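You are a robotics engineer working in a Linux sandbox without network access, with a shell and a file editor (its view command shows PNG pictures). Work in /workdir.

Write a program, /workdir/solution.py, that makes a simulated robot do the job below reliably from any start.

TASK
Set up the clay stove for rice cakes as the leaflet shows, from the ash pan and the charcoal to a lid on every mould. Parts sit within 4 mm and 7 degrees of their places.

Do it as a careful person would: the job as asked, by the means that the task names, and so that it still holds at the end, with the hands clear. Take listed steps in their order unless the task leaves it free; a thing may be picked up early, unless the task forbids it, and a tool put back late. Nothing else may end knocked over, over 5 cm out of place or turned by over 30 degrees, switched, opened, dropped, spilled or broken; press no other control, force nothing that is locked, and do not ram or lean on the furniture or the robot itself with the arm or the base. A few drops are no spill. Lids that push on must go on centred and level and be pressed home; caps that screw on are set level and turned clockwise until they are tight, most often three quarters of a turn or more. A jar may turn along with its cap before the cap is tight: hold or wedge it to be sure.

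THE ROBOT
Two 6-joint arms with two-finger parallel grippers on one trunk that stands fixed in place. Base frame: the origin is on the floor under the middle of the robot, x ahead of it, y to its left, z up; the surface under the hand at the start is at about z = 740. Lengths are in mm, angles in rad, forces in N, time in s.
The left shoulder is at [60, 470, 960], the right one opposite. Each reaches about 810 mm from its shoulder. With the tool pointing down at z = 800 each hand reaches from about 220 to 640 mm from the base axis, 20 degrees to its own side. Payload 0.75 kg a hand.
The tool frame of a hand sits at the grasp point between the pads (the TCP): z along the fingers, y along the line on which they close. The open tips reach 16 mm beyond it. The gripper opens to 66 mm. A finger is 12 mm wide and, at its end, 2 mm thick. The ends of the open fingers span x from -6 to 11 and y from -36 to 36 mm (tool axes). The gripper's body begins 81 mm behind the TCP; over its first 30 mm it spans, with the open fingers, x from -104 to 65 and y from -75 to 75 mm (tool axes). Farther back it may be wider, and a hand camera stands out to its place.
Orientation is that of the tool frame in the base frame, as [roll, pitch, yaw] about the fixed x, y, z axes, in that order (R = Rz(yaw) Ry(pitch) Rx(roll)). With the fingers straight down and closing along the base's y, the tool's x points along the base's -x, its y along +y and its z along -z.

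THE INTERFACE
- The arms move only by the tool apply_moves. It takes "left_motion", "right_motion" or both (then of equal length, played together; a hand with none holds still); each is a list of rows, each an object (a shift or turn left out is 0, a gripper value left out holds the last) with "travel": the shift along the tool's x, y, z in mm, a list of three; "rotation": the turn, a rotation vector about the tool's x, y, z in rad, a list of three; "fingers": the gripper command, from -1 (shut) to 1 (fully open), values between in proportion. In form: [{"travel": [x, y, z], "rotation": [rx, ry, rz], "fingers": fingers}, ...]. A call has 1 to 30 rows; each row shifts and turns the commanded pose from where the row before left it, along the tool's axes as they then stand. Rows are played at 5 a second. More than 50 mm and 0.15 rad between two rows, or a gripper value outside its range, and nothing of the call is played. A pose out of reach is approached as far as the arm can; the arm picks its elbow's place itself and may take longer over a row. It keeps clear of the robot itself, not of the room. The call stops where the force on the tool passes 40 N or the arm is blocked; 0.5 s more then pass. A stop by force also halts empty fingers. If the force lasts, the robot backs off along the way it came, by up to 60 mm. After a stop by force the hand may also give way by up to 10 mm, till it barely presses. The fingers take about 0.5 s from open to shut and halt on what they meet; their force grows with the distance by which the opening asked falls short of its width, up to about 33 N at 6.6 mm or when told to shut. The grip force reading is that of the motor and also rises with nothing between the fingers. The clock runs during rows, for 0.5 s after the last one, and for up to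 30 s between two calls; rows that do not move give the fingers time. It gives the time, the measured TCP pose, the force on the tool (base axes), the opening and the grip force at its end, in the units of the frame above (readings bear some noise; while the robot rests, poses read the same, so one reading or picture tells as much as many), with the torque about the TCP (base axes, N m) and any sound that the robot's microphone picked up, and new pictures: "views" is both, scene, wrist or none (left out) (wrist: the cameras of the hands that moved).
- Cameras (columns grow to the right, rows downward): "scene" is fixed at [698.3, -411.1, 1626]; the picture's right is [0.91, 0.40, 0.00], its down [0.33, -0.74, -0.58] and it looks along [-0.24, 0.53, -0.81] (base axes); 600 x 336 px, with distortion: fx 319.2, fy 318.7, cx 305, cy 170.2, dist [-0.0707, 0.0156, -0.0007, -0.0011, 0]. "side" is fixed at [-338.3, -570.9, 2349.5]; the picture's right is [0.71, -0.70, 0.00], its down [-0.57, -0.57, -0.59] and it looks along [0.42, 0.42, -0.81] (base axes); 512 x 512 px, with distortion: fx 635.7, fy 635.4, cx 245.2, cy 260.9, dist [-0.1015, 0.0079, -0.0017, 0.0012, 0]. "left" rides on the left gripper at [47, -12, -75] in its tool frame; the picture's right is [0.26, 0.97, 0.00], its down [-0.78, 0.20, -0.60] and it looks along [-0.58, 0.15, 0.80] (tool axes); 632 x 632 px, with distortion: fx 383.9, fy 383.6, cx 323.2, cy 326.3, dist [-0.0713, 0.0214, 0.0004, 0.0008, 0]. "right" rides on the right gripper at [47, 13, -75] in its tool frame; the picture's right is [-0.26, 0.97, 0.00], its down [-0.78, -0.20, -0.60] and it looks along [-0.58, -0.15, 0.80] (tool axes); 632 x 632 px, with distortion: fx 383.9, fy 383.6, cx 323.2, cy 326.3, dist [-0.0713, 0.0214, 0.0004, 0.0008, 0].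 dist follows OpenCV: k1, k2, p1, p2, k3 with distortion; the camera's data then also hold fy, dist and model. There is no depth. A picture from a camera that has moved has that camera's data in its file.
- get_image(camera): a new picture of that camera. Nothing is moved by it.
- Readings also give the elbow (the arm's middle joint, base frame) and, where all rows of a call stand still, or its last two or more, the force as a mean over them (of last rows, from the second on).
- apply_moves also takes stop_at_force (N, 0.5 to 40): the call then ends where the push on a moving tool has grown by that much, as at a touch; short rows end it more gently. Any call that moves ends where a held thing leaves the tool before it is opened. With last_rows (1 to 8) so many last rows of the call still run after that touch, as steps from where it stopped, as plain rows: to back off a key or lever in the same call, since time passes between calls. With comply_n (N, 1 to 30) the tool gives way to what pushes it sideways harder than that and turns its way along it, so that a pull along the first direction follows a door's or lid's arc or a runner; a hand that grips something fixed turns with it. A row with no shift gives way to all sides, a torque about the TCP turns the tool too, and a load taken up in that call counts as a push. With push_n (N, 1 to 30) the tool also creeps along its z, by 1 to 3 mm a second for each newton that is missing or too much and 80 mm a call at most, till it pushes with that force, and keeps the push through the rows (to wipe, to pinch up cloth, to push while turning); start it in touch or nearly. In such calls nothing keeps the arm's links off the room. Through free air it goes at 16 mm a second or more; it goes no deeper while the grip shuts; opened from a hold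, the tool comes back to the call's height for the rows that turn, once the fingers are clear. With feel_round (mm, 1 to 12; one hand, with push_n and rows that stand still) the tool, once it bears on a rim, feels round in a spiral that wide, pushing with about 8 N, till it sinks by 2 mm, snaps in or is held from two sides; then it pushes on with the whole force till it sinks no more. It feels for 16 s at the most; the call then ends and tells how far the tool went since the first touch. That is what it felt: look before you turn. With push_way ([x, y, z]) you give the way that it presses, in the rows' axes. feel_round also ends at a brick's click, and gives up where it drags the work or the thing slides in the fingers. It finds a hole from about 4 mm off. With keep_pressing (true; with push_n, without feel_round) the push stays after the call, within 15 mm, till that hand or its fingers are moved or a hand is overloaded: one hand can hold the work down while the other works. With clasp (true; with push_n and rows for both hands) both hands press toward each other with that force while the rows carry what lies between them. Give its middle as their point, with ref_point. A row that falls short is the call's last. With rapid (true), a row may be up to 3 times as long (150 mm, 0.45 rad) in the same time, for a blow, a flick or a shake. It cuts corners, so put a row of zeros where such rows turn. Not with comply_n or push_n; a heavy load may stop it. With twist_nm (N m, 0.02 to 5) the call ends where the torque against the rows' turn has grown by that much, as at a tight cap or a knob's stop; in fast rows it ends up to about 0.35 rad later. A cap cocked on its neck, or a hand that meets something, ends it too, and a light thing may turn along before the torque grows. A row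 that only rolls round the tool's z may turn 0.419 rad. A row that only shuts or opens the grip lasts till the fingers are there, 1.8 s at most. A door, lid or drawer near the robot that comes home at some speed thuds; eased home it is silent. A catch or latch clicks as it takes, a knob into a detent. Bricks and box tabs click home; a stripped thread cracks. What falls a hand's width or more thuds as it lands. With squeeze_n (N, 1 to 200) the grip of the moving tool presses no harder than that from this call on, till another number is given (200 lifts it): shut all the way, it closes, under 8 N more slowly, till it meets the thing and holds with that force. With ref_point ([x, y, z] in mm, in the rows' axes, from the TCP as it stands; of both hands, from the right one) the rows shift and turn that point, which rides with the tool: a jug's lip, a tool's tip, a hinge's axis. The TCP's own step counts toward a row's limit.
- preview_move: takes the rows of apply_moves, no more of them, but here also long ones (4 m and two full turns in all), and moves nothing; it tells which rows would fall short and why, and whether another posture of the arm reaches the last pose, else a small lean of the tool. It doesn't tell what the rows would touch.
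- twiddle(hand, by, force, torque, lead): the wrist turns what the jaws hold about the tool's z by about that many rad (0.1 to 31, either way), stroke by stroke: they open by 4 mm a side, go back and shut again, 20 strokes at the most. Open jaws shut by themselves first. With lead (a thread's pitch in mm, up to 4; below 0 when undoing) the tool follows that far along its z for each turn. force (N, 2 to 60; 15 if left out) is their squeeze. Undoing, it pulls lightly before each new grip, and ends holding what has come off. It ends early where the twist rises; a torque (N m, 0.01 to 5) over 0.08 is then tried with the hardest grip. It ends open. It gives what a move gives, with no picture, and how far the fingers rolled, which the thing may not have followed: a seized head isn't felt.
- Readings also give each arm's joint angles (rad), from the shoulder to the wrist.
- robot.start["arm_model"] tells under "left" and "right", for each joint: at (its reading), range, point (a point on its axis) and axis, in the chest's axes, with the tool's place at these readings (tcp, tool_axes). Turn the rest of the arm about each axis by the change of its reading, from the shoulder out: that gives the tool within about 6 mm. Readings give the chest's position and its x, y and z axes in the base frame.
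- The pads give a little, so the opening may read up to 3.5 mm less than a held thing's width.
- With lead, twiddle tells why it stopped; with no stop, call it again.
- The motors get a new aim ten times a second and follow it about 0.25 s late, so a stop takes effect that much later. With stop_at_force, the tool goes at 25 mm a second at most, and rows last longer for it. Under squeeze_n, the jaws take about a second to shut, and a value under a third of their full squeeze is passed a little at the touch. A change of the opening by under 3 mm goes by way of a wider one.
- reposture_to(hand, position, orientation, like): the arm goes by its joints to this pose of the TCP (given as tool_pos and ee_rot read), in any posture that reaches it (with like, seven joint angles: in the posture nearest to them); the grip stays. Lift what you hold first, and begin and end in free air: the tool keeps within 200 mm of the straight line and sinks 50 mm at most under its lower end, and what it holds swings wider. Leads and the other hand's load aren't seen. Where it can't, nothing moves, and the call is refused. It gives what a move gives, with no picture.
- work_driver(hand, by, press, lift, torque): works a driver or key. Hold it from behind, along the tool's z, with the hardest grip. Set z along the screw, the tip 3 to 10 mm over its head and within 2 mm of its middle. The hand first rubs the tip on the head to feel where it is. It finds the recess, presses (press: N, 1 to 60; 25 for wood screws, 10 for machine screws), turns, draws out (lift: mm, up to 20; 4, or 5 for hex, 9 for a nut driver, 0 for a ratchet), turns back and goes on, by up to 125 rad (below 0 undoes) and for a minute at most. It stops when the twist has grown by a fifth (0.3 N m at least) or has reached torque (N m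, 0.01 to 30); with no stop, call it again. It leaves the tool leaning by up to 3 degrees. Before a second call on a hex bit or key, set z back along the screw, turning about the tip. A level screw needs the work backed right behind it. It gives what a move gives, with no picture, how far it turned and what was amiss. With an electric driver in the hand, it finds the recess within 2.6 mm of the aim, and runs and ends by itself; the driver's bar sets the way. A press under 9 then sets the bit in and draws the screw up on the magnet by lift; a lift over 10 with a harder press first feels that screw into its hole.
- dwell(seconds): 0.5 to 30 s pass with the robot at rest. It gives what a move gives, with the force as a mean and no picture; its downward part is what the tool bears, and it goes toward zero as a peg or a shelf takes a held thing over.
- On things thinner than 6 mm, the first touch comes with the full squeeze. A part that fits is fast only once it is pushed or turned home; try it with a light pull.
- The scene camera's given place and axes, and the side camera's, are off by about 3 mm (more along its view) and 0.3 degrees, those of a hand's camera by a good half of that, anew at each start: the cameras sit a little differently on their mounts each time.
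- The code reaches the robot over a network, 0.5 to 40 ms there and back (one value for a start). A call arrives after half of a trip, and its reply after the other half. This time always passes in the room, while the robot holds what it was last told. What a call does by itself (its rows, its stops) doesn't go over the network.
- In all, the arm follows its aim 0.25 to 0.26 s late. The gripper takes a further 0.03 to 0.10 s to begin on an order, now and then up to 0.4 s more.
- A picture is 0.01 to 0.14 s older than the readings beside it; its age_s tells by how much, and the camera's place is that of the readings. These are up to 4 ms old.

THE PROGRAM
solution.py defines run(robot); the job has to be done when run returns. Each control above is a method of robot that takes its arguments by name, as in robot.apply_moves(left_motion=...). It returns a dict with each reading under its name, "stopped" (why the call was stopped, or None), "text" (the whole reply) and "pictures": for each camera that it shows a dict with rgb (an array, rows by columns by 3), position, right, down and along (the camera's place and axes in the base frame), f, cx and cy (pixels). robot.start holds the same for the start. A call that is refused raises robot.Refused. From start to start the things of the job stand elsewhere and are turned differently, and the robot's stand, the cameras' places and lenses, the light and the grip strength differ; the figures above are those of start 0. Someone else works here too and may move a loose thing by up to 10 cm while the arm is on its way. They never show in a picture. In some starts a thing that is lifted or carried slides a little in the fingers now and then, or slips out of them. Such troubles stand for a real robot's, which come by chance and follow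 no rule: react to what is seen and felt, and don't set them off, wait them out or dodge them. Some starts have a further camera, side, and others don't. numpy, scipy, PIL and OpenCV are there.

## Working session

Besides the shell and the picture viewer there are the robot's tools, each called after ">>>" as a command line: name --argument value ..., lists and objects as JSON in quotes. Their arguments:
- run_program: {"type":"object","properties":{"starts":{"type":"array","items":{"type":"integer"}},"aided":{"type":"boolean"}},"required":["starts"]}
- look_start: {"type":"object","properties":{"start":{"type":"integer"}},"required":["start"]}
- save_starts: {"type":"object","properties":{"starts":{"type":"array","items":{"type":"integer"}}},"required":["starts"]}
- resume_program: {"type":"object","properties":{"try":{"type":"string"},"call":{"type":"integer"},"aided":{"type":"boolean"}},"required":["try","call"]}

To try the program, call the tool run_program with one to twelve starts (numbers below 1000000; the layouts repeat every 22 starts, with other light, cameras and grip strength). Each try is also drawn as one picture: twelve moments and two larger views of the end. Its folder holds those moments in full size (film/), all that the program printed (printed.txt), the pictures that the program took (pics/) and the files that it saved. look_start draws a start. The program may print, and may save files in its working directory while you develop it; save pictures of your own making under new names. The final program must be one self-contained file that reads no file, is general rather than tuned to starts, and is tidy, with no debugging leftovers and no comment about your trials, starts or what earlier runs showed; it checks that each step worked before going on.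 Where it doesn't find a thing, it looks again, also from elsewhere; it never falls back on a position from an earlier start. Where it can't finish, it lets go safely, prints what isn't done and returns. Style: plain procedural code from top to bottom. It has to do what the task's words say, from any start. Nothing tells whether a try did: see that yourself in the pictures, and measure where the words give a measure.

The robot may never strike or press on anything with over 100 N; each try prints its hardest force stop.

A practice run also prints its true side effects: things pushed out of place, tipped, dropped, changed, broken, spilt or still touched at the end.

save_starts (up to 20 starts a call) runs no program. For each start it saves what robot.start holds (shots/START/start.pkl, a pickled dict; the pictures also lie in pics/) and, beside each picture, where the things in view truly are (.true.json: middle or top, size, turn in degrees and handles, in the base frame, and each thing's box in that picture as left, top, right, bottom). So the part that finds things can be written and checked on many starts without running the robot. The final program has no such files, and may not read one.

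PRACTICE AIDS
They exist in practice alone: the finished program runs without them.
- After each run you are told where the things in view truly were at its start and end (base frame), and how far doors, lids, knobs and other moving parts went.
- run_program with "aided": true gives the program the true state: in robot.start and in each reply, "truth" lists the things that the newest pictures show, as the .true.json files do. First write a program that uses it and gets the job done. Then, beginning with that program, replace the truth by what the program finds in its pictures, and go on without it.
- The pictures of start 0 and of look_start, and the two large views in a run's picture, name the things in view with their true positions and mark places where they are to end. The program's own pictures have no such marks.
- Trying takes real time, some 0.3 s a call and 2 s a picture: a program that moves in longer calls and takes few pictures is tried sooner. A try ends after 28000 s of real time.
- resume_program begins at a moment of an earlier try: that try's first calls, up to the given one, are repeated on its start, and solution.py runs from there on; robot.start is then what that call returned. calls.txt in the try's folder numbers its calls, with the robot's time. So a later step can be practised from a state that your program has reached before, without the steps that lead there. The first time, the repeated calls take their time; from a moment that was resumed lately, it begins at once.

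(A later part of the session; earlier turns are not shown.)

```bash
cd /workdir; df -h . | tail -1; mkdir -p src; cat > src/p1_motion.py <<'E'
"""Sets up the clay stove: ash pan, charcoal basket, mould plate, seven moulds, seven lids.

Lengths are in mm and angles in rad. Poses are 4 x 4 matrices in the base frame.
The hand cameras find the parts and, while they do, calibrate the arms.
"""
from types import SimpleNamespace as Record

import cv2
import numpy as np
from scipy.spatial.transform import Rotation

DEG = np.pi / 180
TABLE = 740.0
UP = np.array([0.0, 0.0, 1.0])
inv = np.linalg.inv
norm = np.linalg.norm


class Trouble(Exception):
    """A step that could not be done."""


# ---------------------------------------------------------------- poses

def rot_x(a):
    c, s = np.cos(a), np.sin(a)
    return np.array([[1, 0, 0], [0, c, -s], [0, s, c]])


def rot_y(a):
    c, s = np.cos(a), np.sin(a)
    return np.array([[c, 0, s], [0, 1, 0], [-s, 0, c]])


def rot_z(a):
    c, s = np.cos(a), np.sin(a)
    return np.array([[c, -s, 0], [s, c, 0], [0, 0, 1]])


def frame(place, axes=None):
    pose = np.eye(4)
    pose[:3, 3] = place
    if axes is not None:
        pose[:3, :3] = axes
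    return pose


def nudge(step):
    """The pose of a shift and a rotation vector."""
    return frame(step[:3], cv2.Rodrigues(np.array(step[3:], float))[0])


def step_of(pose):
    return np.r_[pose[:3, 3], Rotation.from_matrix(pose[:3, :3]).as_rotvec()]


def carried(pose, points):
    return np.asarray(points, float) @ pose[:3, :3].T + pose[:3, 3]


def shifted(pose, by):
    return frame(by) @ pose


def wrap(angle, period=2 * np.pi):
    return (angle + period / 2) % period - period / 2


def way(angle):
    return np.array([np.cos(angle), np.sin(angle), 0.0])


def bearing(vector):
    return np.arctan2(vector[1], vector[0])


def lean_of(pose):
    return np.arccos(np.clip(pose[2, 2], -1, 1))


def hand_axes(heading, tilt):
    """Fingers down, camera looking toward the heading, finger tips swung that way by the tilt."""
    return rot_z(heading) @ rot_y(-tilt) @ np.diag([-1.0, 1.0, -1.0])


# ---------------------------------------------------------------- arm model

SHOULDERS = {'left': np.array([60.0, 470.0, 960.0]), 'right': np.array([60.0, -470.0, 960.0])}
JOINT_SIGNS = {'left': np.array([-1, 1, 1, -1, 1, -1]), 'right': np.ones(6)}
JOINT_LOW = np.array([-2.9, -1.7, 0.45, -2.4, 0.22, -2.97])
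JOINT_HIGH = np.array([2.9, 1.19, 3.0, 2.4, 2.13, 2.97])
UPPER_ARM, CRANK, FOREARM, HAND = np.hypot(60, 300), np.arctan2(60, 300), 300.0, 199.7
TOOL_AXES = np.array([[0.0, 0, 1], [0, 1, 0], [-1, 0, 0]])
WRIST_REACH = 596.0

# Spread of an arm's unknown errors: joint zeros, joint scales, sag per N m, sag per N m of
# the load, shoulder place and lean, link lengths, tool place and lean.
ERROR_SPREAD = np.r_[np.array([1, 1, 1.2, 2.5, 2.5, 2.5]) * DEG, np.full(6, 0.004),
                     np.array([0.1, 0.15, 0.6, 0.6]) * DEG, np.array([0.15, 0.2, 0.8, 0.8]) * DEG,
                     [10, 10, 10, 0.3 * DEG, 0.3 * DEG], [3, 3], [2, 2, 2, 0.3 * DEG, 0.3 * DEG]]
ERRORS = len(ERROR_SPREAD)


def links(q, longer=(0.0, 0.0)):
    """Joint axes, elbow, wrist and tool pose, from the shoulder."""
    waist = rot_z(q[0])
    upper = waist @ rot_y(q[1] + CRANK)
    elbow = upper[:, 2] * (UPPER_ARM + longer[0])
    fore = waist @ rot_y(q[1] + q[2] - np.pi / 2)
    wrist = elbow + fore[:, 0] * (FOREARM + longer[1])
    hand = fore @ rot_x(q[3]) @ rot_y(q[4])
    axes = np.array([UP, waist[:, 1], waist[:, 1], fore[:, 0], hand[:, 1], hand[:, 0]])
    return axes, elbow, wrist, frame(wrist + hand[:, 0] * HAND, hand @ rot_x(q[5]) @ TOOL_AXES)


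def ideal_pose(arm, q):
    return shifted(links(q)[3], arm.shoulder)


def ideal_joints(arm, pose):
    wrist = pose[:3, 3] - pose[:3, 2] * HAND - arm.shoulder
    span = np.clip(norm(wrist), 50, UPPER_ARM + FOREARM - 0.1)
    waist = bearing(wrist)
    rise = np.arccos((UPPER_ARM ** 2 + span ** 2 - FOREARM ** 2) / (2 * UPPER_ARM * span))
    shoulder = np.arctan2(np.hypot(wrist[0], wrist[1]), wrist[2]) - rise - CRANK
    elbow = np.arccos((span ** 2 - UPPER_ARM ** 2 - FOREARM ** 2) / (2 * UPPER_ARM * FOREARM)) + CRANK
    m = (rot_z(waist) @ rot_y(shoulder + elbow - np.pi / 2)).T @ pose[:3, :3] @ TOOL_AXES.T
    return np.array([waist, shoulder, elbow, np.arctan2(m[1, 0], -m[2, 0]),
                     np.arccos(np.clip(m[0, 0], -1, 1)), np.arctan2(m[0, 1], m[0, 2])])


def torques(arm, q):
    """Joint torques (N m) from the arm's own weight and from its load."""
    axes, elbow, wrist, tool = links(q)
    pivots = np.array([np.zeros(3), np.zeros(3), elbow, wrist, wrist, wrist])

    def of(mass, place, joints):
        lever = (place - pivots) / 1000
        return 9.81 * mass * (axes[:, 1] * lever[:, 0] - axes[:, 0] * lever[:, 1]) * (np.arange(6) < joints)

    own = of(0.8, 0.7 * elbow, 2) + of(0.7, 0.45 * elbow + 0.55 * wrist, 3) + of(0.75, carried(tool, [-8, 0, -110]), 6)
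    load = of(arm.held.mass, carried(tool, arm.grasp[:3, 3]), 6) if arm.held else np.zeros(6)
    return own, load


def true_pose(arm, q, errors=None, weight=None):
    """Where the tool truly is at these joint readings, by the calibration so far."""
    e = arm.errors if errors is None else errors
    own, load = weight or torques(arm, q)
    bent = q + e[:6] + e[6:12] * (q - [0, 0.3, 1.7, 0, 1.2, 0])
    bent[1:5] += e[12:16] * (own - [0, 6, 2.7, 0, 0, 0])[1:5] + e[16:20] * load[1:5]
    base = nudge(np.r_[arm.shoulder + e[20:23], e[23:25], 0])
    return base @ links(bent, e[25:27])[3] @ nudge(np.r_[e[27:32], 0])


def joints_for(arm, pose):
    """Joint readings that put the tool truly at this pose."""
    aim = pose
    for _ in range(3):
        q = ideal_joints(arm, aim)
        aim = ideal_pose(arm, q) @ inv(true_pose(arm, q)) @ pose
    return ideal_joints(arm, aim)


def joint_room(q):
    return min((q - JOINT_LOW).min(), (JOINT_HIGH - q).min())


def within_reach(arm, pose):
    """The pose, drawn toward the shoulder as far as the arm's length demands."""
    wrist = pose[:3, 3] - pose[:3, 2] * HAND - arm.shoulder
    beyond = norm(wrist[:2]) - np.sqrt(max((WRIST_REACH - 8) ** 2 - wrist[2] ** 2, 1e4))
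    return shifted(pose, -max(beyond, 0) * way(bearing(wrist)))


def tool(arm):
    return true_pose(arm, arm.q)


# ---------------------------------------------------------------- moving

# A joint comes to rest short of its command by: a constant, friction, sag, friction that
# grows with the weight, and sag from the load. These are first guesses; the arm learns its own.
LAG_GUESS = DEG * np.array([[0, 0.2, 0, 0, 0], [0, 0.2, -0.1, 0.16, -0.9], [0, 0.25, 0, 0.08, -0.9],
                            [0, 0.25, 0, 0, -1.5], [0, 0.4, 0, 0, -1.5], [0, 0.3, 0, 0, 0]])
LAG_SPREAD = DEG * np.array([0.4, 0.15, 0.08, 0.04, 0.5])
STICKING = 0.12 * DEG


def new_arm(name):
    return Record(name=name, shoulder=SHOULDERS[name], errors=np.zeros(ERRORS), held=None, grasp=None,
                  lag=LAG_GUESS.copy(), lag_doubt=np.tile(np.diag(LAG_SPREAD ** 2), (6, 1, 1)),
                  going=np.zeros(6), adrift=False, white=None)


def note(job, reply):
    job.reply = reply
    for arm in job.arms:
        arm.q = np.delete(reply[arm.name + '_joint angles'], 2) * JOINT_SIGNS[arm.name]
        arm.opening = reply[arm.name + '_opening']


def read_pose(job, arm):
    turn = Rotation.from_euler('xyz', job.reply[arm.name + '_ee_rot'])
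    return frame(job.reply[arm.name + '_tool_pos'], turn.as_matrix())


def lag_terms(arm, q, going):
    own, load = torques(arm, q)
    return np.c_[np.ones(6), going, own, going * np.abs(own), load]


def learn_lag(arm, driven):
    terms = lag_terms(arm, arm.q, arm.going)
    for j in np.flatnonzero(driven):
        doubt = arm.lag_doubt[j] + np.diag([0.06 * DEG, 0.04 * DEG, 0, 0, 0]) ** 2
        gain = doubt @ terms[j] / (terms[j] @ doubt @ terms[j] + (0.1 * DEG) ** 2)
        arm.lag[j] += gain * np.clip(arm.command[j] - arm.q[j] - terms[j] @ arm.lag[j], -DEG, DEG)
        arm.lag_doubt[j] = doubt - np.outer(gain, terms[j] @ doubt)


def play(job, arm, commands, **options):
    """Plays joint commands as rows. Returns False where the arm was stopped or fell short."""
    rows = []
    for command in commands:
        whole = step_of(inv(ideal_pose(arm, arm.command)) @ ideal_pose(arm, command))
        parts = int(max(norm(whole[:3]) / 47, norm(whole[3:]) / 0.142)) + 1
        poses = [ideal_pose(arm, q) for q in np.linspace(arm.command, command, parts + 1)]
        for step in (step_of(inv(a) @ b) for a, b in zip(poses, poses[1:])):
            rows.append({'travel': step[:3].tolist(), 'rotation': step[3:].tolist()})
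        arm.command = command
    while rows:
        note(job, job.robot.apply_moves(**{arm.name + '_motion': rows[:30]}, **options))
        rows = rows[30:]
        if job.reply['stopped'] or 'out of reach' in job.reply['text']:
            arm.command, arm.adrift = ideal_joints(arm, read_pose(job, arm)), True
            return False
    return True


def follow(job, arm, poses, touching=False, **options):
    """Leads the tool through true poses, commanding each joint beyond its friction."""
    expected, command, commands = arm.q.copy(), arm.command.copy(), []
    driven = np.zeros(6, bool)
    for pose in poses:
        q = joints_for(arm, pose)
        moves = np.abs(q - expected) > STICKING
        arm.going = np.where(moves, np.sign(q - expected), arm.going)
        expected = np.where(moves, q, expected)
        command = np.where(moves, q + (lag_terms(arm, q, arm.going) * arm.lag).sum(1), command)
        commands.append(command)
        driven |= moves
    done = play(job, arm, commands, **options)
    if done and not touching:
        learn_lag(arm, driven)
    return done


def eased(count):
    """Shares of a way that start and end gently."""
    pace = np.minimum(1, 0.45 * np.minimum(np.arange(count) + 1, count - np.arange(count)))
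    return np.cumsum(pace) / pace.sum()


def line(start, end, pace=20.0):
    turn = step_of(inv(start) @ end)[3:]
    shift = end[:3, 3] - start[:3, 3]
    count = int(max(norm(shift) / pace, norm(turn) / 0.09) + 0.6) + 1
    return [shifted(start @ nudge(np.r_[0, 0, 0, turn * t]), shift * t) for t in eased(count)]


def swing(arm, start, end, pace=42.0):
    """A way round the shoulder on which height, tilt and wrist roll change evenly."""
    def numbers(pose):
        wrist = pose[:3, 3] - pose[:3, 2] * HAND - arm.shoulder
        own = rot_z(-bearing(wrist)) @ pose[:3, :3]
        lean = np.cross(-UP, own[:, 2])
        lean *= np.arccos(np.clip(-own[2, 2], -1, 1)) / max(norm(lean), 1e-9)
        upright = nudge(np.r_[0, 0, 0, -lean])[:3, :3] @ own
        return np.r_[bearing(wrist), norm(wrist[:2]), pose[2, 3], lean[:2], bearing(-upright[:, 0])]

    def pose_at(n):
        axes = rot_z(n[0]) @ nudge([0, 0, 0, n[3], n[4], 0])[:3, :3] @ hand_axes(n[5], 0)
        place = arm.shoulder + n[1] * way(n[0]) + axes[:, 2] * HAND
        return frame([place[0], place[1], n[2]], axes)

    a, b = numbers(start), numbers(end)
    gap = b - a
    length = norm([gap[0] * max(a[1], b[1]), gap[1], gap[2]]) + HAND * norm(gap[3:5])
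    count = int(max(length / pace, norm([gap[0] + gap[5], gap[3], gap[4]]) / 0.13) + 1.5) + 1
    return [pose_at(a + gap * t) for t in eased(count)]


def miss(arm, pose):
    return norm(tool(arm)[:3, 3] - pose[:3, 3])


def settle(job, arm, pose, within=1.0, tries=4):
    """Corrects the tool's place until it is that close across, and twice that close in height."""
    for _ in range(tries):
        if norm((tool(arm)[:3, 3] - pose[:3, 3]) * [1, 1, 0.5]) < within:
            break
        follow(job, arm, [pose])


def grip(job, arm, opening, force=200):
    """Sets the fingers to an opening and gives them time."""
    rows = [{'fingers': float(np.clip(opening / 33 - 1, -1, 1))}, {}]
    note(job, job.robot.apply_moves(**{arm.name + '_motion': rows}, squeeze_n=force))

E
cat > src/dev.py <<'E'

# ---- development only: records all calls
import pickle as _pickle, time as _time
class _Rec:
    def __init__(s, robot):
        s._r = robot; s.start = robot.start; s.Refused = robot.Refused; s.log = []; s._keep('start', {}, robot.start)
    def _keep(s, name, kw, r):
        d = {k: v for k, v in r.items() if k != 'pictures'}
        d['pictures'] = {c: {**{k: v for k, v in p.items() if k != 'rgb'}, 'hash': int(p['rgb'][::7, ::7].astype(np.int64).sum())} for c, p in (r.get('pictures') or {}).items()}
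        s.log.append((name, kw, d))
    def __getattr__(s, name):
        def call(**kw):
            r = getattr(s._r, name)(**kw); s._keep(name, kw, r); return r
        return call
_run = run
def run(robot):
    rec = _Rec(robot)
    try:
        _run(rec)
    finally:
        _pickle.dump(rec.log, open('log.pkl', 'wb'))
E
cat > tmp/survey_test.py <<'E'
SIGHT = np.array([-0.27, 0.0, 0.963])
def view_pose(arm, target, distance, heading, tilt):
    axes = hand_axes(heading, tilt); s = 1 if arm.name == 'right' else -1
    return within_reach(arm, frame(np.array(target) - axes @ (np.array([47, 12.5 * s, -76]) + distance * (SIGHT + [0, -0.07 * s, 0])), axes))
SURVEY = {'left': [(340, 500, 0, -15), (400, 800, 80, -10), (530, 560, 0, -12), (480, 330, -80, -10), (620, 230, -30, 0), (340, 130, 10, -20)],
          'right': [(340, -330, 0, -15), (500, -400, -70, -10), (620, -150, 30, 0), (420, -80, 100, -10), (340, 60, 30, -10)]}
PARK = {'left': (330, 620, 1060, 20), 'right': (300, -480, 1060, 0)}
def run(robot):
    job = Record(robot=robot, arms=[new_arm('left'), new_arm('right')])
    note(job, robot.start)
    for arm in job.arms: arm.command = ideal_joints(arm, read_pose(job, arm))
    L, R = job.arms
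    def go(arm, T, **k):
        ok = follow(job, arm, swing(arm, tool(arm), T), **k)
        print(arm.name, ok, np.round(T[:3, 3]), np.round(tool(arm)[:3, 3] - T[:3, 3], 1), np.round((arm.q - joints_for(arm, T)) / DEG, 2), round(joint_room(arm.q), 2), job.reply['clock'])
    park = lambda arm: go(arm, frame(PARK[arm.name][:3], hand_axes(PARK[arm.name][3] * DEG, 0)))
    park(R)
    for arm in (L, R):
        for x, y, h, t in SURVEY[arm.name]:
            go(arm, view_pose(arm, [x, y, TABLE], 410, h * DEG, t * DEG))
            note(job, robot.get_image(camera=arm.name))
        park(arm)
E
cat src/p1_motion.py tmp/survey_test.py src/dev.py > solution.py; python3 -c "
from solution import *
for n in SURVEY:
    a=new_arm(n)
    for x,y,h,t in SURVEY[n]:
        T=view_pose(a,[x,y,TABLE],410,h*DEG,t*DEG); q=joints_for(a,T); print(n,T[:3,3].round(),(q/DEG).round(),round(joint_room(q),2), np.abs(swing(a,T,T)[-1]-T).max().round(6))
"
```

```text
/dev/vda        252G  1.7G   80G   3% /
left [ 361.  484. 1064.] [  2.  -1.  92.   1. 104.   2.] 0.31 0.0
left [ 414.  789. 1065.] [ 44.  34.  39.  -6. 115. -38.] 0.13 0.0
left [ 519.  542. 1065.] [  8.  34.  39.   2. 118.   9.] 0.06 0.0
left [ 463.  334. 1065.] [-23.  17.  67.   9. 101.  59.] 0.36 0.0
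left [ 522.  263. 1059.] [-24.  34.  39.   0. 106.   6.] 0.24 0.0
left [ 384.  128. 1061.] [-40.  35.  39. -17. 117. -56.] 0.08 0.0
right [ 361. -314. 1064.] [ 24.   5.  84.   6. 104.  25.] 0.31 0.0
right [ 513. -388. 1065.] [  6.  23.  58.  10. 101.  78.] 0.36 0.0
right [ 493. -207. 1059.] [ 31.  34.  39.   0. 106.   1.] 0.24 0.0
right [ 386. -114. 1065.] [ 51.  34.  39.  -8. 113. -52.] 0.16 0.0
right [ 266.  -41. 1065.] [ 62.  34.  39.   6. 115.  34.] 0.12 0.0
```

```bash
cd /workdir; ls -la . src tmp runs; cat src/p1_motion.py
```

```text
.:
total 48
drwxr-xr-x  8 agent agent  4096 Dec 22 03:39 .
drwxr-xr-x 22 root  root   4096 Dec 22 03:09 ..
drwxr-xr-x  2 agent agent  4096 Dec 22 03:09 pics
drwxr-xr-x  6 agent agent  4096 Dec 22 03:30 runs
drwxr-xr-x 24 agent agent  4096 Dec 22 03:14 shots
-rw-r--r--  1 agent agent 14148 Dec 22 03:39 solution.py
drwxr-xr-x  2 agent agent  4096 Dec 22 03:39 src
drwxr-xr-x  3 agent agent  4096 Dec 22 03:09 start0
drwxr-xr-x  2 agent agent  4096 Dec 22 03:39 tmp

runs:
total 24
drwxr-xr-x 6 agent agent 4096 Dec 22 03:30 .
drwxr-xr-x 8 agent agent 4096 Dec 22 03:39 ..
drwxr-xr-x 4 agent agent 4096 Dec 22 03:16 003_start0
drwxr-xr-x 3 agent agent 4096 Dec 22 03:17 004_start1
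drwxr-xr-x 4 agent agent 4096 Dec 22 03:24 005_start0
drwxr-xr-x 4 agent agent 4096 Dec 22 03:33 006_start0

src:
total 24
drwxr-xr-x 2 agent agent  4096 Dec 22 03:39 .
drwxr-xr-x 8 agent agent  4096 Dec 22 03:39 ..
-rw-r--r-- 1 agent agent   837 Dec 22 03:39 dev.py
-rw-r--r-- 1 agent agent 11853 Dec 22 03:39 p1_motion.py

tmp:
total 91940
drwxr-xr-x 2 agent agent     4096 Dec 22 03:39 .
drwxr-xr-x 8 agent agent     4096 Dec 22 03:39 ..
-rw-r--r-- 1 agent agent      457 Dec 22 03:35 M.pkl
-rw-r--r-- 1 agent agent      859 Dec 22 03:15 base.py
-rw-r--r-- 1 agent agent      722 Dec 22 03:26 crop.py
-rw-r--r-- 1 agent agent     1198 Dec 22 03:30 exp.py
-rw-r--r-- 1 agent agent     3768 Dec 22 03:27 geo.py
-rw-r--r-- 1 agent agent     1348 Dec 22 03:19 kin.py
-rw-r--r-- 1 agent agent      743 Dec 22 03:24 lm.py
-rw-r--r-- 1 agent agent  1883521 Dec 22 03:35 m.png
-rw-r--r-- 1 agent agent  2156453 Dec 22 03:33 m2.png
-rw-r--r-- 1 agent agent      425 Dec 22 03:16 mont.py
-rw-r--r-- 1 agent agent 35971251 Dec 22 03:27 panV.pkl
-rw-r--r-- 1 agent agent    16856 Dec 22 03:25 plate_views.pkl
-rw-r--r-- 1 agent agent 53998248 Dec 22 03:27 stoveV.pkl
-rw-r--r-- 1 agent agent     1086 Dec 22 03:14 summ.py
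-rw-r--r-- 1 agent agent     1458 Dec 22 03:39 survey_test.py
-rw-r--r-- 1 agent agent      851 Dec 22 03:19 t1.py
-rw-r--r-- 1 agent agent      888 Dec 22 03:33 t10.py
-rw-r--r-- 1 agent agent     1353 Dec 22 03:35 t11.py
-rw-r--r-- 1 agent agent     2503 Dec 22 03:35 t12.py
-rw-r--r-- 1 agent agent     1961 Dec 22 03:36 t13.py
-rw-r--r-- 1 agent agent      539 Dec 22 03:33 t2.py
-rw-r--r-- 1 agent agent     2328 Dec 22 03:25 t3.py
-rw-r--r-- 1 agent agent     1645 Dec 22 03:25 t4.py
-rw-r--r-- 1 agent agent     1844 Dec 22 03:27 t5.py
-rw-r--r-- 1 agent agent     1732 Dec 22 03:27 t6.py
-rw-r--r-- 1 agent agent     2848 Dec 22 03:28 t7.py
-rw-r--r-- 1 agent agent     3319 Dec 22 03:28 t8.py
-rw-r--r-- 1 agent agent     1147 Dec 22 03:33 t9.py
-rw-r--r-- 1 agent agent     1790 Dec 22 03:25 vis.py
"""Sets up the clay stove: ash pan, charcoal basket, mould plate, seven moulds, seven lids.

Lengths are in mm and angles in rad. Poses are 4 x 4 matrices in the base frame.
The hand cameras find the parts and, while they do, calibrate the arms.
"""
from types import SimpleNamespace as Record

import cv2
import numpy as np
from scipy.spatial.transform import Rotation

DEG = np.pi / 180
TABLE = 740.0
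UP = np.array([0.0, 0.0, 1.0])
inv = np.linalg.inv
norm = np.linalg.norm


class Trouble(Exception):
    """A step that could not be done."""


# ---------------------------------------------------------------- poses

def rot_x(a):
    c, s = np.cos(a), np.sin(a)
    return np.array([[1, 0, 0], [0, c, -s], [0, s, c]])


def rot_y(a):
    c, s = np.cos(a), np.sin(a)
    return np.array([[c, 0, s], [0, 1, 0], [-s, 0, c]])


def rot_z(a):
    c, s = np.cos(a), np.sin(a)
    return np.array([[c, -s, 0], [s, c, 0], [0, 0, 1]])


def frame(place, axes=None):
    pose = np.eye(4)
    pose[:3, 3] = place
    if axes is not None:
        pose[:3, :3] = axes
    return pose


def nudge(step):
    """The pose of a shift and a rotation vector."""
    return frame(step[:3], cv2.Rodrigues(np.array(step[3:], float))[0])


def step_of(pose):
    return np.r_[pose[:3, 3], Rotation.from_matrix(pose[:3, :3]).as_rotvec()]


def carried(pose, points):
    return np.asarray(points, float) @ pose[:3, :3].T + pose[:3, 3]


def shifted(pose, by):
    return frame(by) @ pose


def wrap(angle, period=2 * np.pi):
    return (angle + period / 2) % period - period / 2


def way(angle):
    return np.array([np.cos(angle), np.sin(angle), 0.0])


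def bearing(vector):
    return np.arctan2(vector[1], vector[0])


def lean_of(pose):
    return np.arccos(np.clip(pose[2, 2], -1, 1))


def hand_axes(heading, tilt):
    """Fingers down, camera looking toward the heading, finger tips swung that way by the tilt."""
    return rot_z(heading) @ rot_y(-tilt) @ np.diag([-1.0, 1.0, -1.0])


# ---------------------------------------------------------------- arm model

SHOULDERS = {'left': np.array([60.0, 470.0, 960.0]), 'right': np.array([60.0, -470.0, 960.0])}
JOINT_SIGNS = {'left': np.array([-1, 1, 1, -1, 1, -1]), 'right': np.ones(6)}
JOINT_LOW = np.array([-2.9, -1.7, 0.45, -2.4, 0.22, -2.97])
JOINT_HIGH = np.array([2.9, 1.19, 3.0, 2.4, 2.13, 2.97])
UPPER_ARM, CRANK, FOREARM, HAND = np.hypot(60, 300), np.arctan2(60, 300), 300.0, 199.7
TOOL_AXES = np.array([[0.0, 0, 1], [0, 1, 0], [-1, 0, 0]])
WRIST_REACH = 596.0

# Spread of an arm's unknown errors: joint zeros, joint scales, sag per N m, sag per N m of
# the load, shoulder place and lean, link lengths, tool place and lean.
ERROR_SPREAD = np.r_[np.array([1, 1, 1.2, 2.5, 2.5, 2.5]) * DEG, np.full(6, 0.004),
                     np.array([0.1, 0.15, 0.6, 0.6]) * DEG, np.array([0.15, 0.2, 0.8, 0.8]) * DEG,
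                     [10, 10, 10, 0.3 * DEG, 0.3 * DEG], [3, 3], [2, 2, 2, 0.3 * DEG, 0.3 * DEG]]
ERRORS = len(ERROR_SPREAD)


def links(q, longer=(0.0, 0.0)):
    """Joint axes, elbow, wrist and tool pose, from the shoulder."""
    waist = rot_z(q[0])
    upper = waist @ rot_y(q[1] + CRANK)
    elbow = upper[:, 2] * (UPPER_ARM + longer[0])
    fore = waist @ rot_y(q[1] + q[2] - np.pi / 2)
    wrist = elbow + fore[:, 0] * (FOREARM + longer[1])
    hand = fore @ rot_x(q[3]) @ rot_y(q[4])
    axes = np.array([UP, waist[:, 1], waist[:, 1], fore[:, 0], hand[:, 1], hand[:, 0]])
    return axes, elbow, wrist, frame(wrist + hand[:, 0] * HAND, hand @ rot_x(q[5]) @ TOOL_AXES)


def ideal_pose(arm, q):
    return shifted(links(q)[3], arm.shoulder)


def ideal_joints(arm, pose):
    wrist = pose[:3, 3] - pose[:3, 2] * HAND - arm.shoulder
    span = np.clip(norm(wrist), 50, UPPER_ARM + FOREARM - 0.1)
    waist = bearing(wrist)
    rise = np.arccos((UPPER_ARM ** 2 + span ** 2 - FOREARM ** 2) / (2 * UPPER_ARM * span))
    shoulder = np.arctan2(np.hypot(wrist[0], wrist[1]), wrist[2]) - rise - CRANK
    elbow = np.arccos((span ** 2 - UPPER_ARM ** 2 - FOREARM ** 2) / (2 * UPPER_ARM * FOREARM)) + CRANK
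    m = (rot_z(waist) @ rot_y(shoulder + elbow - np.pi / 2)).T @ pose[:3, :3] @ TOOL_AXES.T
    return np.array([waist, shoulder, elbow, np.arctan2(m[1, 0], -m[2, 0]),
                     np.arccos(np.clip(m[0, 0], -1, 1)), np.arctan2(m[0, 1], m[0, 2])])


def torques(arm, q):
    """Joint torques (N m) from the arm's own weight and from its load."""
    axes, elbow, wrist, tool = links(q)
    pivots = np.array([np.zeros(3), np.zeros(3), elbow, wrist, wrist, wrist])

    def of(mass, place, joints):
        lever = (place - pivots) / 1000
        return 9.81 * mass * (axes[:, 1] * lever[:, 0] - axes[:, 0] * lever[:, 1]) * (np.arange(6) < joints)

    own = of(0.8, 0.7 * elbow, 2) + of(0.7, 0.45 * elbow + 0.55 * wrist, 3) + of(0.75, carried(tool, [-8, 0, -110]), 6)
    load = of(arm.held.mass, carried(tool, arm.grasp[:3, 3]), 6) if arm.held else np.zeros(6)
    return own, load


def true_pose(arm, q, errors=None, weight=None):
    """Where the tool truly is at these joint readings, by the calibration so far."""
    e = arm.errors if errors is None else errors
    own, load = weight or torques(arm, q)
    bent = q + e[:6] + e[6:12] * (q - [0, 0.3, 1.7, 0, 1.2, 0])
    bent[1:5] += e[12:16] * (own - [0, 6, 2.7, 0, 0, 0])[1:5] + e[16:20] * load[1:5]
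    base = nudge(np.r_[arm.shoulder + e[20:23], e[23:25], 0])
    return base @ links(bent, e[25:27])[3] @ nudge(np.r_[e[27:32], 0])


def joints_for(arm, pose):
    """Joint readings that put the tool truly at this pose."""
    aim = pose
    for _ in range(3):
        q = ideal_joints(arm, aim)
        aim = ideal_pose(arm, q) @ inv(true_pose(arm, q)) @ pose
    return ideal_joints(arm, aim)


def joint_room(q):
    return min((q - JOINT_LOW).min(), (JOINT_HIGH - q).min())


def within_reach(arm, pose):
    """The pose, drawn toward the shoulder as far as the arm's length demands."""
    wrist = pose[:3, 3] - pose[:3, 2] * HAND - arm.shoulder
    beyond = norm(wrist[:2]) - np.sqrt(max((WRIST_REACH - 8) ** 2 - wrist[2] ** 2, 1e4))
    return shifted(pose, -max(beyond, 0) * way(bearing(wrist)))


def tool(arm):
    return true_pose(arm, arm.q)


# ---------------------------------------------------------------- moving

# A joint comes to rest short of its command by: a constant, friction, sag, friction that
# grows with the weight, and sag from the load. These are first guesses; the arm learns its own.
LAG_GUESS = DEG * np.array([[0, 0.2, 0, 0, 0], [0, 0.2, -0.1, 0.16, -0.9], [0, 0.25, 0, 0.08, -0.9],
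                            [0, 0.25, 0, 0, -1.5], [0, 0.4, 0, 0, -1.5], [0, 0.3, 0, 0, 0]])
LAG_SPREAD = DEG * np.array([0.4, 0.15, 0.08, 0.04, 0.5])
STICKING = 0.12 * DEG


def new_arm(name):
    return Record(name=name, shoulder=SHOULDERS[name], errors=np.zeros(ERRORS), held=None, grasp=None,
                  lag=LAG_GUESS.copy(), lag_doubt=np.tile(np.diag(LAG_SPREAD ** 2), (6, 1, 1)),
                  going=np.zeros(6), adrift=False, white=None)


def note(job, reply):
    job.reply = reply
    for arm in job.arms:
        arm.q = np.delete(reply[arm.name + '_joint angles'], 2) * JOINT_SIGNS[arm.name]
        arm.opening = reply[arm.name + '_opening']


def read_pose(job, arm):
    turn = Rotation.from_euler('xyz', job.reply[arm.name + '_ee_rot'])
    return frame(job.reply[arm.name + '_tool_pos'], turn.as_matrix())


def lag_terms(arm, q, going):
    own, load = torques(arm, q)
    return np.c_[np.ones(6), going, own, going * np.abs(own), load]


def learn_lag(arm, driven):
    terms = lag_terms(arm, arm.q, arm.going)
    for j in np.flatnonzero(driven):
        doubt = arm.lag_doubt[j] + np.diag([0.06 * DEG, 0.04 * DEG, 0, 0, 0]) ** 2
        gain = doubt @ terms[j] / (terms[j] @ doubt @ terms[j] + (0.1 * DEG) ** 2)
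        arm.lag[j] += gain * np.clip(arm.command[j] - arm.q[j] - terms[j] @ arm.lag[j], -DEG, DEG)
        arm.lag_doubt[j] = doubt - np.outer(gain, terms[j] @ doubt)


def play(job, arm, commands, **options):
    """Plays joint commands as rows. Returns False where the arm was stopped or fell short."""
    rows = []
    for command in commands:
        whole = step_of(inv(ideal_pose(arm, arm.command)) @ ideal_pose(arm, command))
        parts = int(max(norm(whole[:3]) / 47, norm(whole[3:]) / 0.142)) + 1
        poses = [ideal_pose(arm, q) for q in np.linspace(arm.command, command, parts + 1)]
        for step in (step_of(inv(a) @ b) for a, b in zip(poses, poses[1:])):
            rows.append({'travel': step[:3].tolist(), 'rotation': step[3:].tolist()})
        arm.command = command
    while rows:
        note(job, job.robot.apply_moves(**{arm.name + '_motion': rows[:30]}, **options))
        rows = rows[30:]
        if job.reply['stopped'] or 'out of reach' in job.reply['text']:
            arm.command, arm.adrift = ideal_joints(arm, read_pose(job, arm)), True
            return False
    return True


def follow(job, arm, poses, touching=False, **options):
    """Leads the tool through true poses, commanding each joint beyond its friction."""
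    expected, command, commands = arm.q.copy(), arm.command.copy(), []
    driven = np.zeros(6, bool)
    for pose in poses:
        q = joints_for(arm, pose)
        moves = np.abs(q - expected) > STICKING
        arm.going = np.where(moves, np.sign(q - expected), arm.going)
        expected = np.where(moves, q, expected)
        command = np.where(moves, q + (lag_terms(arm, q, arm.going) * arm.lag).sum(1), command)
        commands.append(command)
        driven |= moves
    done = play(job, arm, commands, **options)
    if done and not touching:
        learn_lag(arm, driven)
    return done


def eased(count):
    """Shares of a way that start and end gently."""
    pace = np.minimum(1, 0.45 * np.minimum(np.arange(count) + 1, count - np.arange(count)))
    return np.cumsum(pace) / pace.sum()


def line(start, end, pace=20.0):
    turn = step_of(inv(start) @ end)[3:]
    shift = end[:3, 3] - start[:3, 3]
    count = int(max(norm(shift) / pace, norm(turn) / 0.09) + 0.6) + 1
    return [shifted(start @ nudge(np.r_[0, 0, 0, turn * t]), shift * t) for t in eased(count)]


def swing(arm, start, end, pace=42.0):
    """A way round the shoulder on which height, tilt and wrist roll change evenly."""
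    def numbers(pose):
        wrist = pose[:3, 3] - pose[:3, 2] * HAND - arm.shoulder
        own = rot_z(-bearing(wrist)) @ pose[:3, :3]
        lean = np.cross(-UP, own[:, 2])
        lean *= np.arccos(np.clip(-own[2, 2], -1, 1)) / max(norm(lean), 1e-9)
        upright = nudge(np.r_[0, 0, 0, -lean])[:3, :3] @ own
        return np.r_[bearing(wrist), norm(wrist[:2]), pose[2, 3], lean[:2], bearing(-upright[:, 0])]

    def pose_at(n):
        axes = rot_z(n[0]) @ nudge([0, 0, 0, n[3], n[4], 0])[:3, :3] @ hand_axes(n[5], 0)
        place = arm.shoulder + n[1] * way(n[0]) + axes[:, 2] * HAND
        return frame([place[0], place[1], n[2]], axes)

    a, b = numbers(start), numbers(end)
    gap = b - a
    length = norm([gap[0] * max(a[1], b[1]), gap[1], gap[2]]) + HAND * norm(gap[3:5])
    count = int(max(length / pace, norm([gap[0] + gap[5], gap[3], gap[4]]) / 0.13) + 1.5) + 1
    return [pose_at(a + gap * t) for t in eased(count)]


def miss(arm, pose):
    return norm(tool(arm)[:3, 3] - pose[:3, 3])


def settle(job, arm, pose, within=1.0, tries=4):
    """Corrects the tool's place until it is that close across, and twice that close in height."""
    for _ in range(tries):
        if norm((tool(arm)[:3, 3] - pose[:3, 3]) * [1, 1, 0.5]) < within:
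            break
        follow(job, arm, [pose])


def grip(job, arm, opening, force=200):
    """Sets the fingers to an opening and gives them time."""
    rows = [{'fingers': float(np.clip(opening / 33 - 1, -1, 1))}, {}]
    note(job, job.robot.apply_moves(**{arm.name + '_motion': rows}, squeeze_n=force))
```

```bash
cd /workdir; cat src/dev.py; cat tmp/survey_test.py; cat tmp/vis.py; cat tmp/t12.py
```

```text
# ---- development only: records all calls
import pickle as _pickle, time as _time
class _Rec:
    def __init__(s, robot):
        s._r = robot; s.start = robot.start; s.Refused = robot.Refused; s.log = []; s._keep('start', {}, robot.start)
    def _keep(s, name, kw, r):
        d = {k: v for k, v in r.items() if k != 'pictures'}
        d['pictures'] = {c: {**{k: v for k, v in p.items() if k != 'rgb'}, 'hash': int(p['rgb'][::7, ::7].astype(np.int64).sum())} for c, p in (r.get('pictures') or {}).items()}
        s.log.append((name, kw, d))
    def __getattr__(s, name):
        def call(**kw):
            r = getattr(s._r, name)(**kw); s._keep(name, kw, r); return r
        return call
_run = run
def run(robot):
    rec = _Rec(robot)
    try:
        _run(rec)
    finally:
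        _pickle.dump(rec.log, open('log.pkl', 'wb'))
SIGHT = np.array([-0.27, 0.0, 0.963])
def view_pose(arm, target, distance, heading, tilt):
    axes = hand_axes(heading, tilt); s = 1 if arm.name == 'right' else -1
    return within_reach(arm, frame(np.array(target) - axes @ (np.array([47, 12.5 * s, -76]) + distance * (SIGHT + [0, -0.07 * s, 0])), axes))
SURVEY = {'left': [(340, 500, 0, -15), (400, 800, 80, -10), (530, 560, 0, -12), (480, 330, -80, -10), (620, 230, -30, 0), (340, 130, 10, -20)],
          'right': [(340, -330, 0, -15), (500, -400, -70, -10), (620, -150, 30, 0), (420, -80, 100, -10), (340, 60, 30, -10)]}
PARK = {'left': (330, 620, 1060, 20), 'right': (300, -480, 1060, 0)}
def run(robot):
    job = Record(robot=robot, arms=[new_arm('left'), new_arm('right')])
    note(job, robot.start)
    for arm in job.arms: arm.command = ideal_joints(arm, read_pose(job, arm))
    L, R = job.arms
    def go(arm, T, **k):
        ok = follow(job, arm, swing(arm, tool(arm), T), **k)
        print(arm.name, ok, np.round(T[:3, 3]), np.round(tool(arm)[:3, 3] - T[:3, 3], 1), np.round((arm.q - joints_for(arm, T)) / DEG, 2), round(joint_room(arm.q), 2), job.reply['clock'])
    park = lambda arm: go(arm, frame(PARK[arm.name][:3], hand_axes(PARK[arm.name][3] * DEG, 0)))
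    park(R)
    for arm in (L, R):
        for x, y, h, t in SURVEY[arm.name]:
            go(arm, view_pose(arm, [x, y, TABLE], 410, h * DEG, t * DEG))
            note(job, robot.get_image(camera=arm.name))
        park(arm)
import sys; sys.path.insert(0,'tmp')
from kin import *; from base import *
from scipy.optimize import least_squares
np.set_printoptions(precision=2,suppress=True,linewidth=170)
def T_of(R,p): T=np.eye(4);T[:3,:3]=R;T[:3,3]=p;return T
def cam_T(c):
    u,_,v=np.linalg.svd(np.array([c['right'],c['down'],c['along']]).T); return T_of(u@v,c['position'])
def expT(x): return T_of(Rot.from_rotvec(x[3:]).as_matrix(),x[:3])
def logT(T): return np.r_[T[:3,3],Rot.from_matrix(T[:3,:3]).as_rotvec()]
inv=np.linalg.inv
def ap(T,X): return np.asarray(X,float)@T[:3,:3].T+T[:3,3]
def proj(c,P):
    z=np.maximum(P[...,2],1); x=P[...,0]/z; y=P[...,1]/z; k1,k2,p1,p2,_=c['dist']; r2=x*x+y*y; g=1+k1*r2+k2*r2*r2
    return np.stack([c['f']*(x*g+2*p1*x*y+p2*(r2+2*x*x))+c['cx'],c['fy']*(y*g+p1*(r2+2*y*y)+2*p2*x*y)+c['cy']],-1)
def rays(c,uv):
    K=np.array([[c['f'],0,c['cx']],[0,c['fy'],c['cy']],[0,0,1]])
    n=cv2.undistortPoints(np.asarray(uv,float).reshape(-1,1,2),K,np.asarray(c['dist'],float))[:,0]
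    return np.c_[n,np.ones(len(n))]
def circle(r,z,n=60,c=(0,0)):
    a=np.arange(n)*2*np.pi/n; return np.c_[c[0]+r*np.cos(a),c[1]+r*np.sin(a),np.full(n,z)],np.c_[-np.sin(a),np.cos(a),0*a]
def hits(img,uv,n,reach):
    t=np.arange(-reach-2,reach+2.1,1.0)
    xs=(uv[:,None]+t[None,:,None]*n[:,None]).astype(np.float32)
    p=cv2.remap(img,xs[...,0],xs[...,1],cv2.INTER_LINEAR,borderMode=cv2.BORDER_CONSTANT,borderValue=np.nan)
    g=(p[:,2:]-p[:,:-2])/2; ok=np.isfinite(g).all(1); g=np.nan_to_num(g)
    k=g[:,1:-1].argmax(1)+1; i=np.arange(len(g)); a,b,c_=g[i,k-1],g[i,k],g[i,k+1]
    return t[k+1]+np.clip((a-c_)/(2*(a-2*b+c_)-1e-9),-1,1),b*ok
def normals(c,T,X,D):
    uv=proj(c,ap(T,X)); d=proj(c,ap(T,X+D*0.1))-uv; d/=np.linalg.norm(d,axis=1)[:,None]+1e-12
    return uv,np.c_[-d[:,1],d[:,0]]
import sys; sys.path.insert(0,'tmp')
from vis import *
log=pickle.load(open('runs/006_start0/log.pkl','rb'))
S=[pickle.load(open(f'shots/{s}/start.pkl','rb')) for s in range(22)]
M=pickle.load(open('tmp/M.pkl','rb'))
V=[dict(c=r['pictures'][h],h=h,w=r[h+'_opening'],k=2*s+j) for s,r in enumerate(S) for j,h in enumerate(SH)]
V+=[dict(c=log[i]['pictures']['left'],h='left',w=log[i]['left_opening'],k=0) for i in(13,14,15,16,17,18)]
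def seg(a,b,t0,t1,n): a=np.array(a,float);b=np.array(b,float); t=np.linspace(t0,t1,n)[:,None]; return a+(b-a)*t,np.tile((b-a)/np.linalg.norm(b-a),(n,1))
def model(g,w,h):
    X=[];D=[]
    for s in(1,-1):
        y=w/2; near=(s==1)==(h=='right')
        E=[seg([g[0],s*(y+g[1]),g[9]],[g[2],s*(y+g[3]),-43],.08,.8,14),seg([g[6],s*(y+g[7]),-10],[g[4],s*(y+g[5]),g[9]],.05,.88,12),seg([g[4],s*(y+g[8]),g[9]],[g[0],s*(y+g[8]),g[9]],.3,.75,6)]
        for k,(x,d) in enumerate(E):
            if w<40 and near and k!=1: continue
            X.append(x);D.append(d*s)
    return np.vstack(X),np.vstack(D)
g=np.array([-5,.5,-27,3,6,2,14,11,0,16.]); g0=g.copy(); m=np.zeros((44,6)); sc=np.r_[1,1,1,[np.radians(1)]*3]
Tof=lambda v,x:inv(M[v['h']]@expT(x*sc))
for it,reach in enumerate((22,14,8,5,3,2)):
    for v in V:
        img=np.minimum(v['c']['rgb'].astype(np.float32).max(2),110)
        X,D=model(g,v['w'],v['h']); uv,n=normals(v['c'],Tof(v,m[v['k']]),X,D)
        if it==0 and v is V[0]: print(np.c_[uv,n][[0,14,26]])
        o,s=hits(img,uv,n,reach); v['ok']=ok=s>4; v['q']=(uv+o[:,None]*n)[ok]; v['n']=n[ok]
    def F(x):
        mm=x[10:].reshape(-1,6); o=[]
        for v in V:
            e=((proj(v['c'],ap(Tof(v,mm[v['k']]),model(x[:10],v['w'],v['h'])[0][v['ok']]))-v['q'])*v['n']).sum(1); s=max(reach/4,.7); v['e']=np.median(np.abs(e)); o.append(np.sign(e)*s*np.sqrt(np.log1p((e/s)**2)))
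        return np.concatenate(o+[(mm/[1.7,1.7,1.7,.17,.17,.17]).ravel(),(x[:10]-g0)/5])
    from scipy.sparse import lil_matrix
    n=len(F(np.r_[g,m.ravel()])); J=lil_matrix((n,10+264)); i=0
    for v in V: k=v['ok'].sum(); J[i:i+k,:10]=1; J[i:i+k,10+6*v['k']:16+6*v['k']]=1; i+=k
    for j in range(264): J[i+j,10+j]=1
    for j in range(10): J[i+264+j,j]=1
    R=least_squares(F,np.r_[g,m.ravel()],jac_sparsity=J,max_nfev=12,tr_options=dict(atol=1e-10,btol=1e-10,maxiter=600)); g=R.x[:10]; m=R.x[10:].reshape(-1,6); print(g)
print(np.array([v['e'] for v in V])); print([int(v['ok'].sum()) for v in V]); print(m[0::2].mean(0),m[1::2].mean(0),m.std(0),np.abs(m).max(0),m[0])
```

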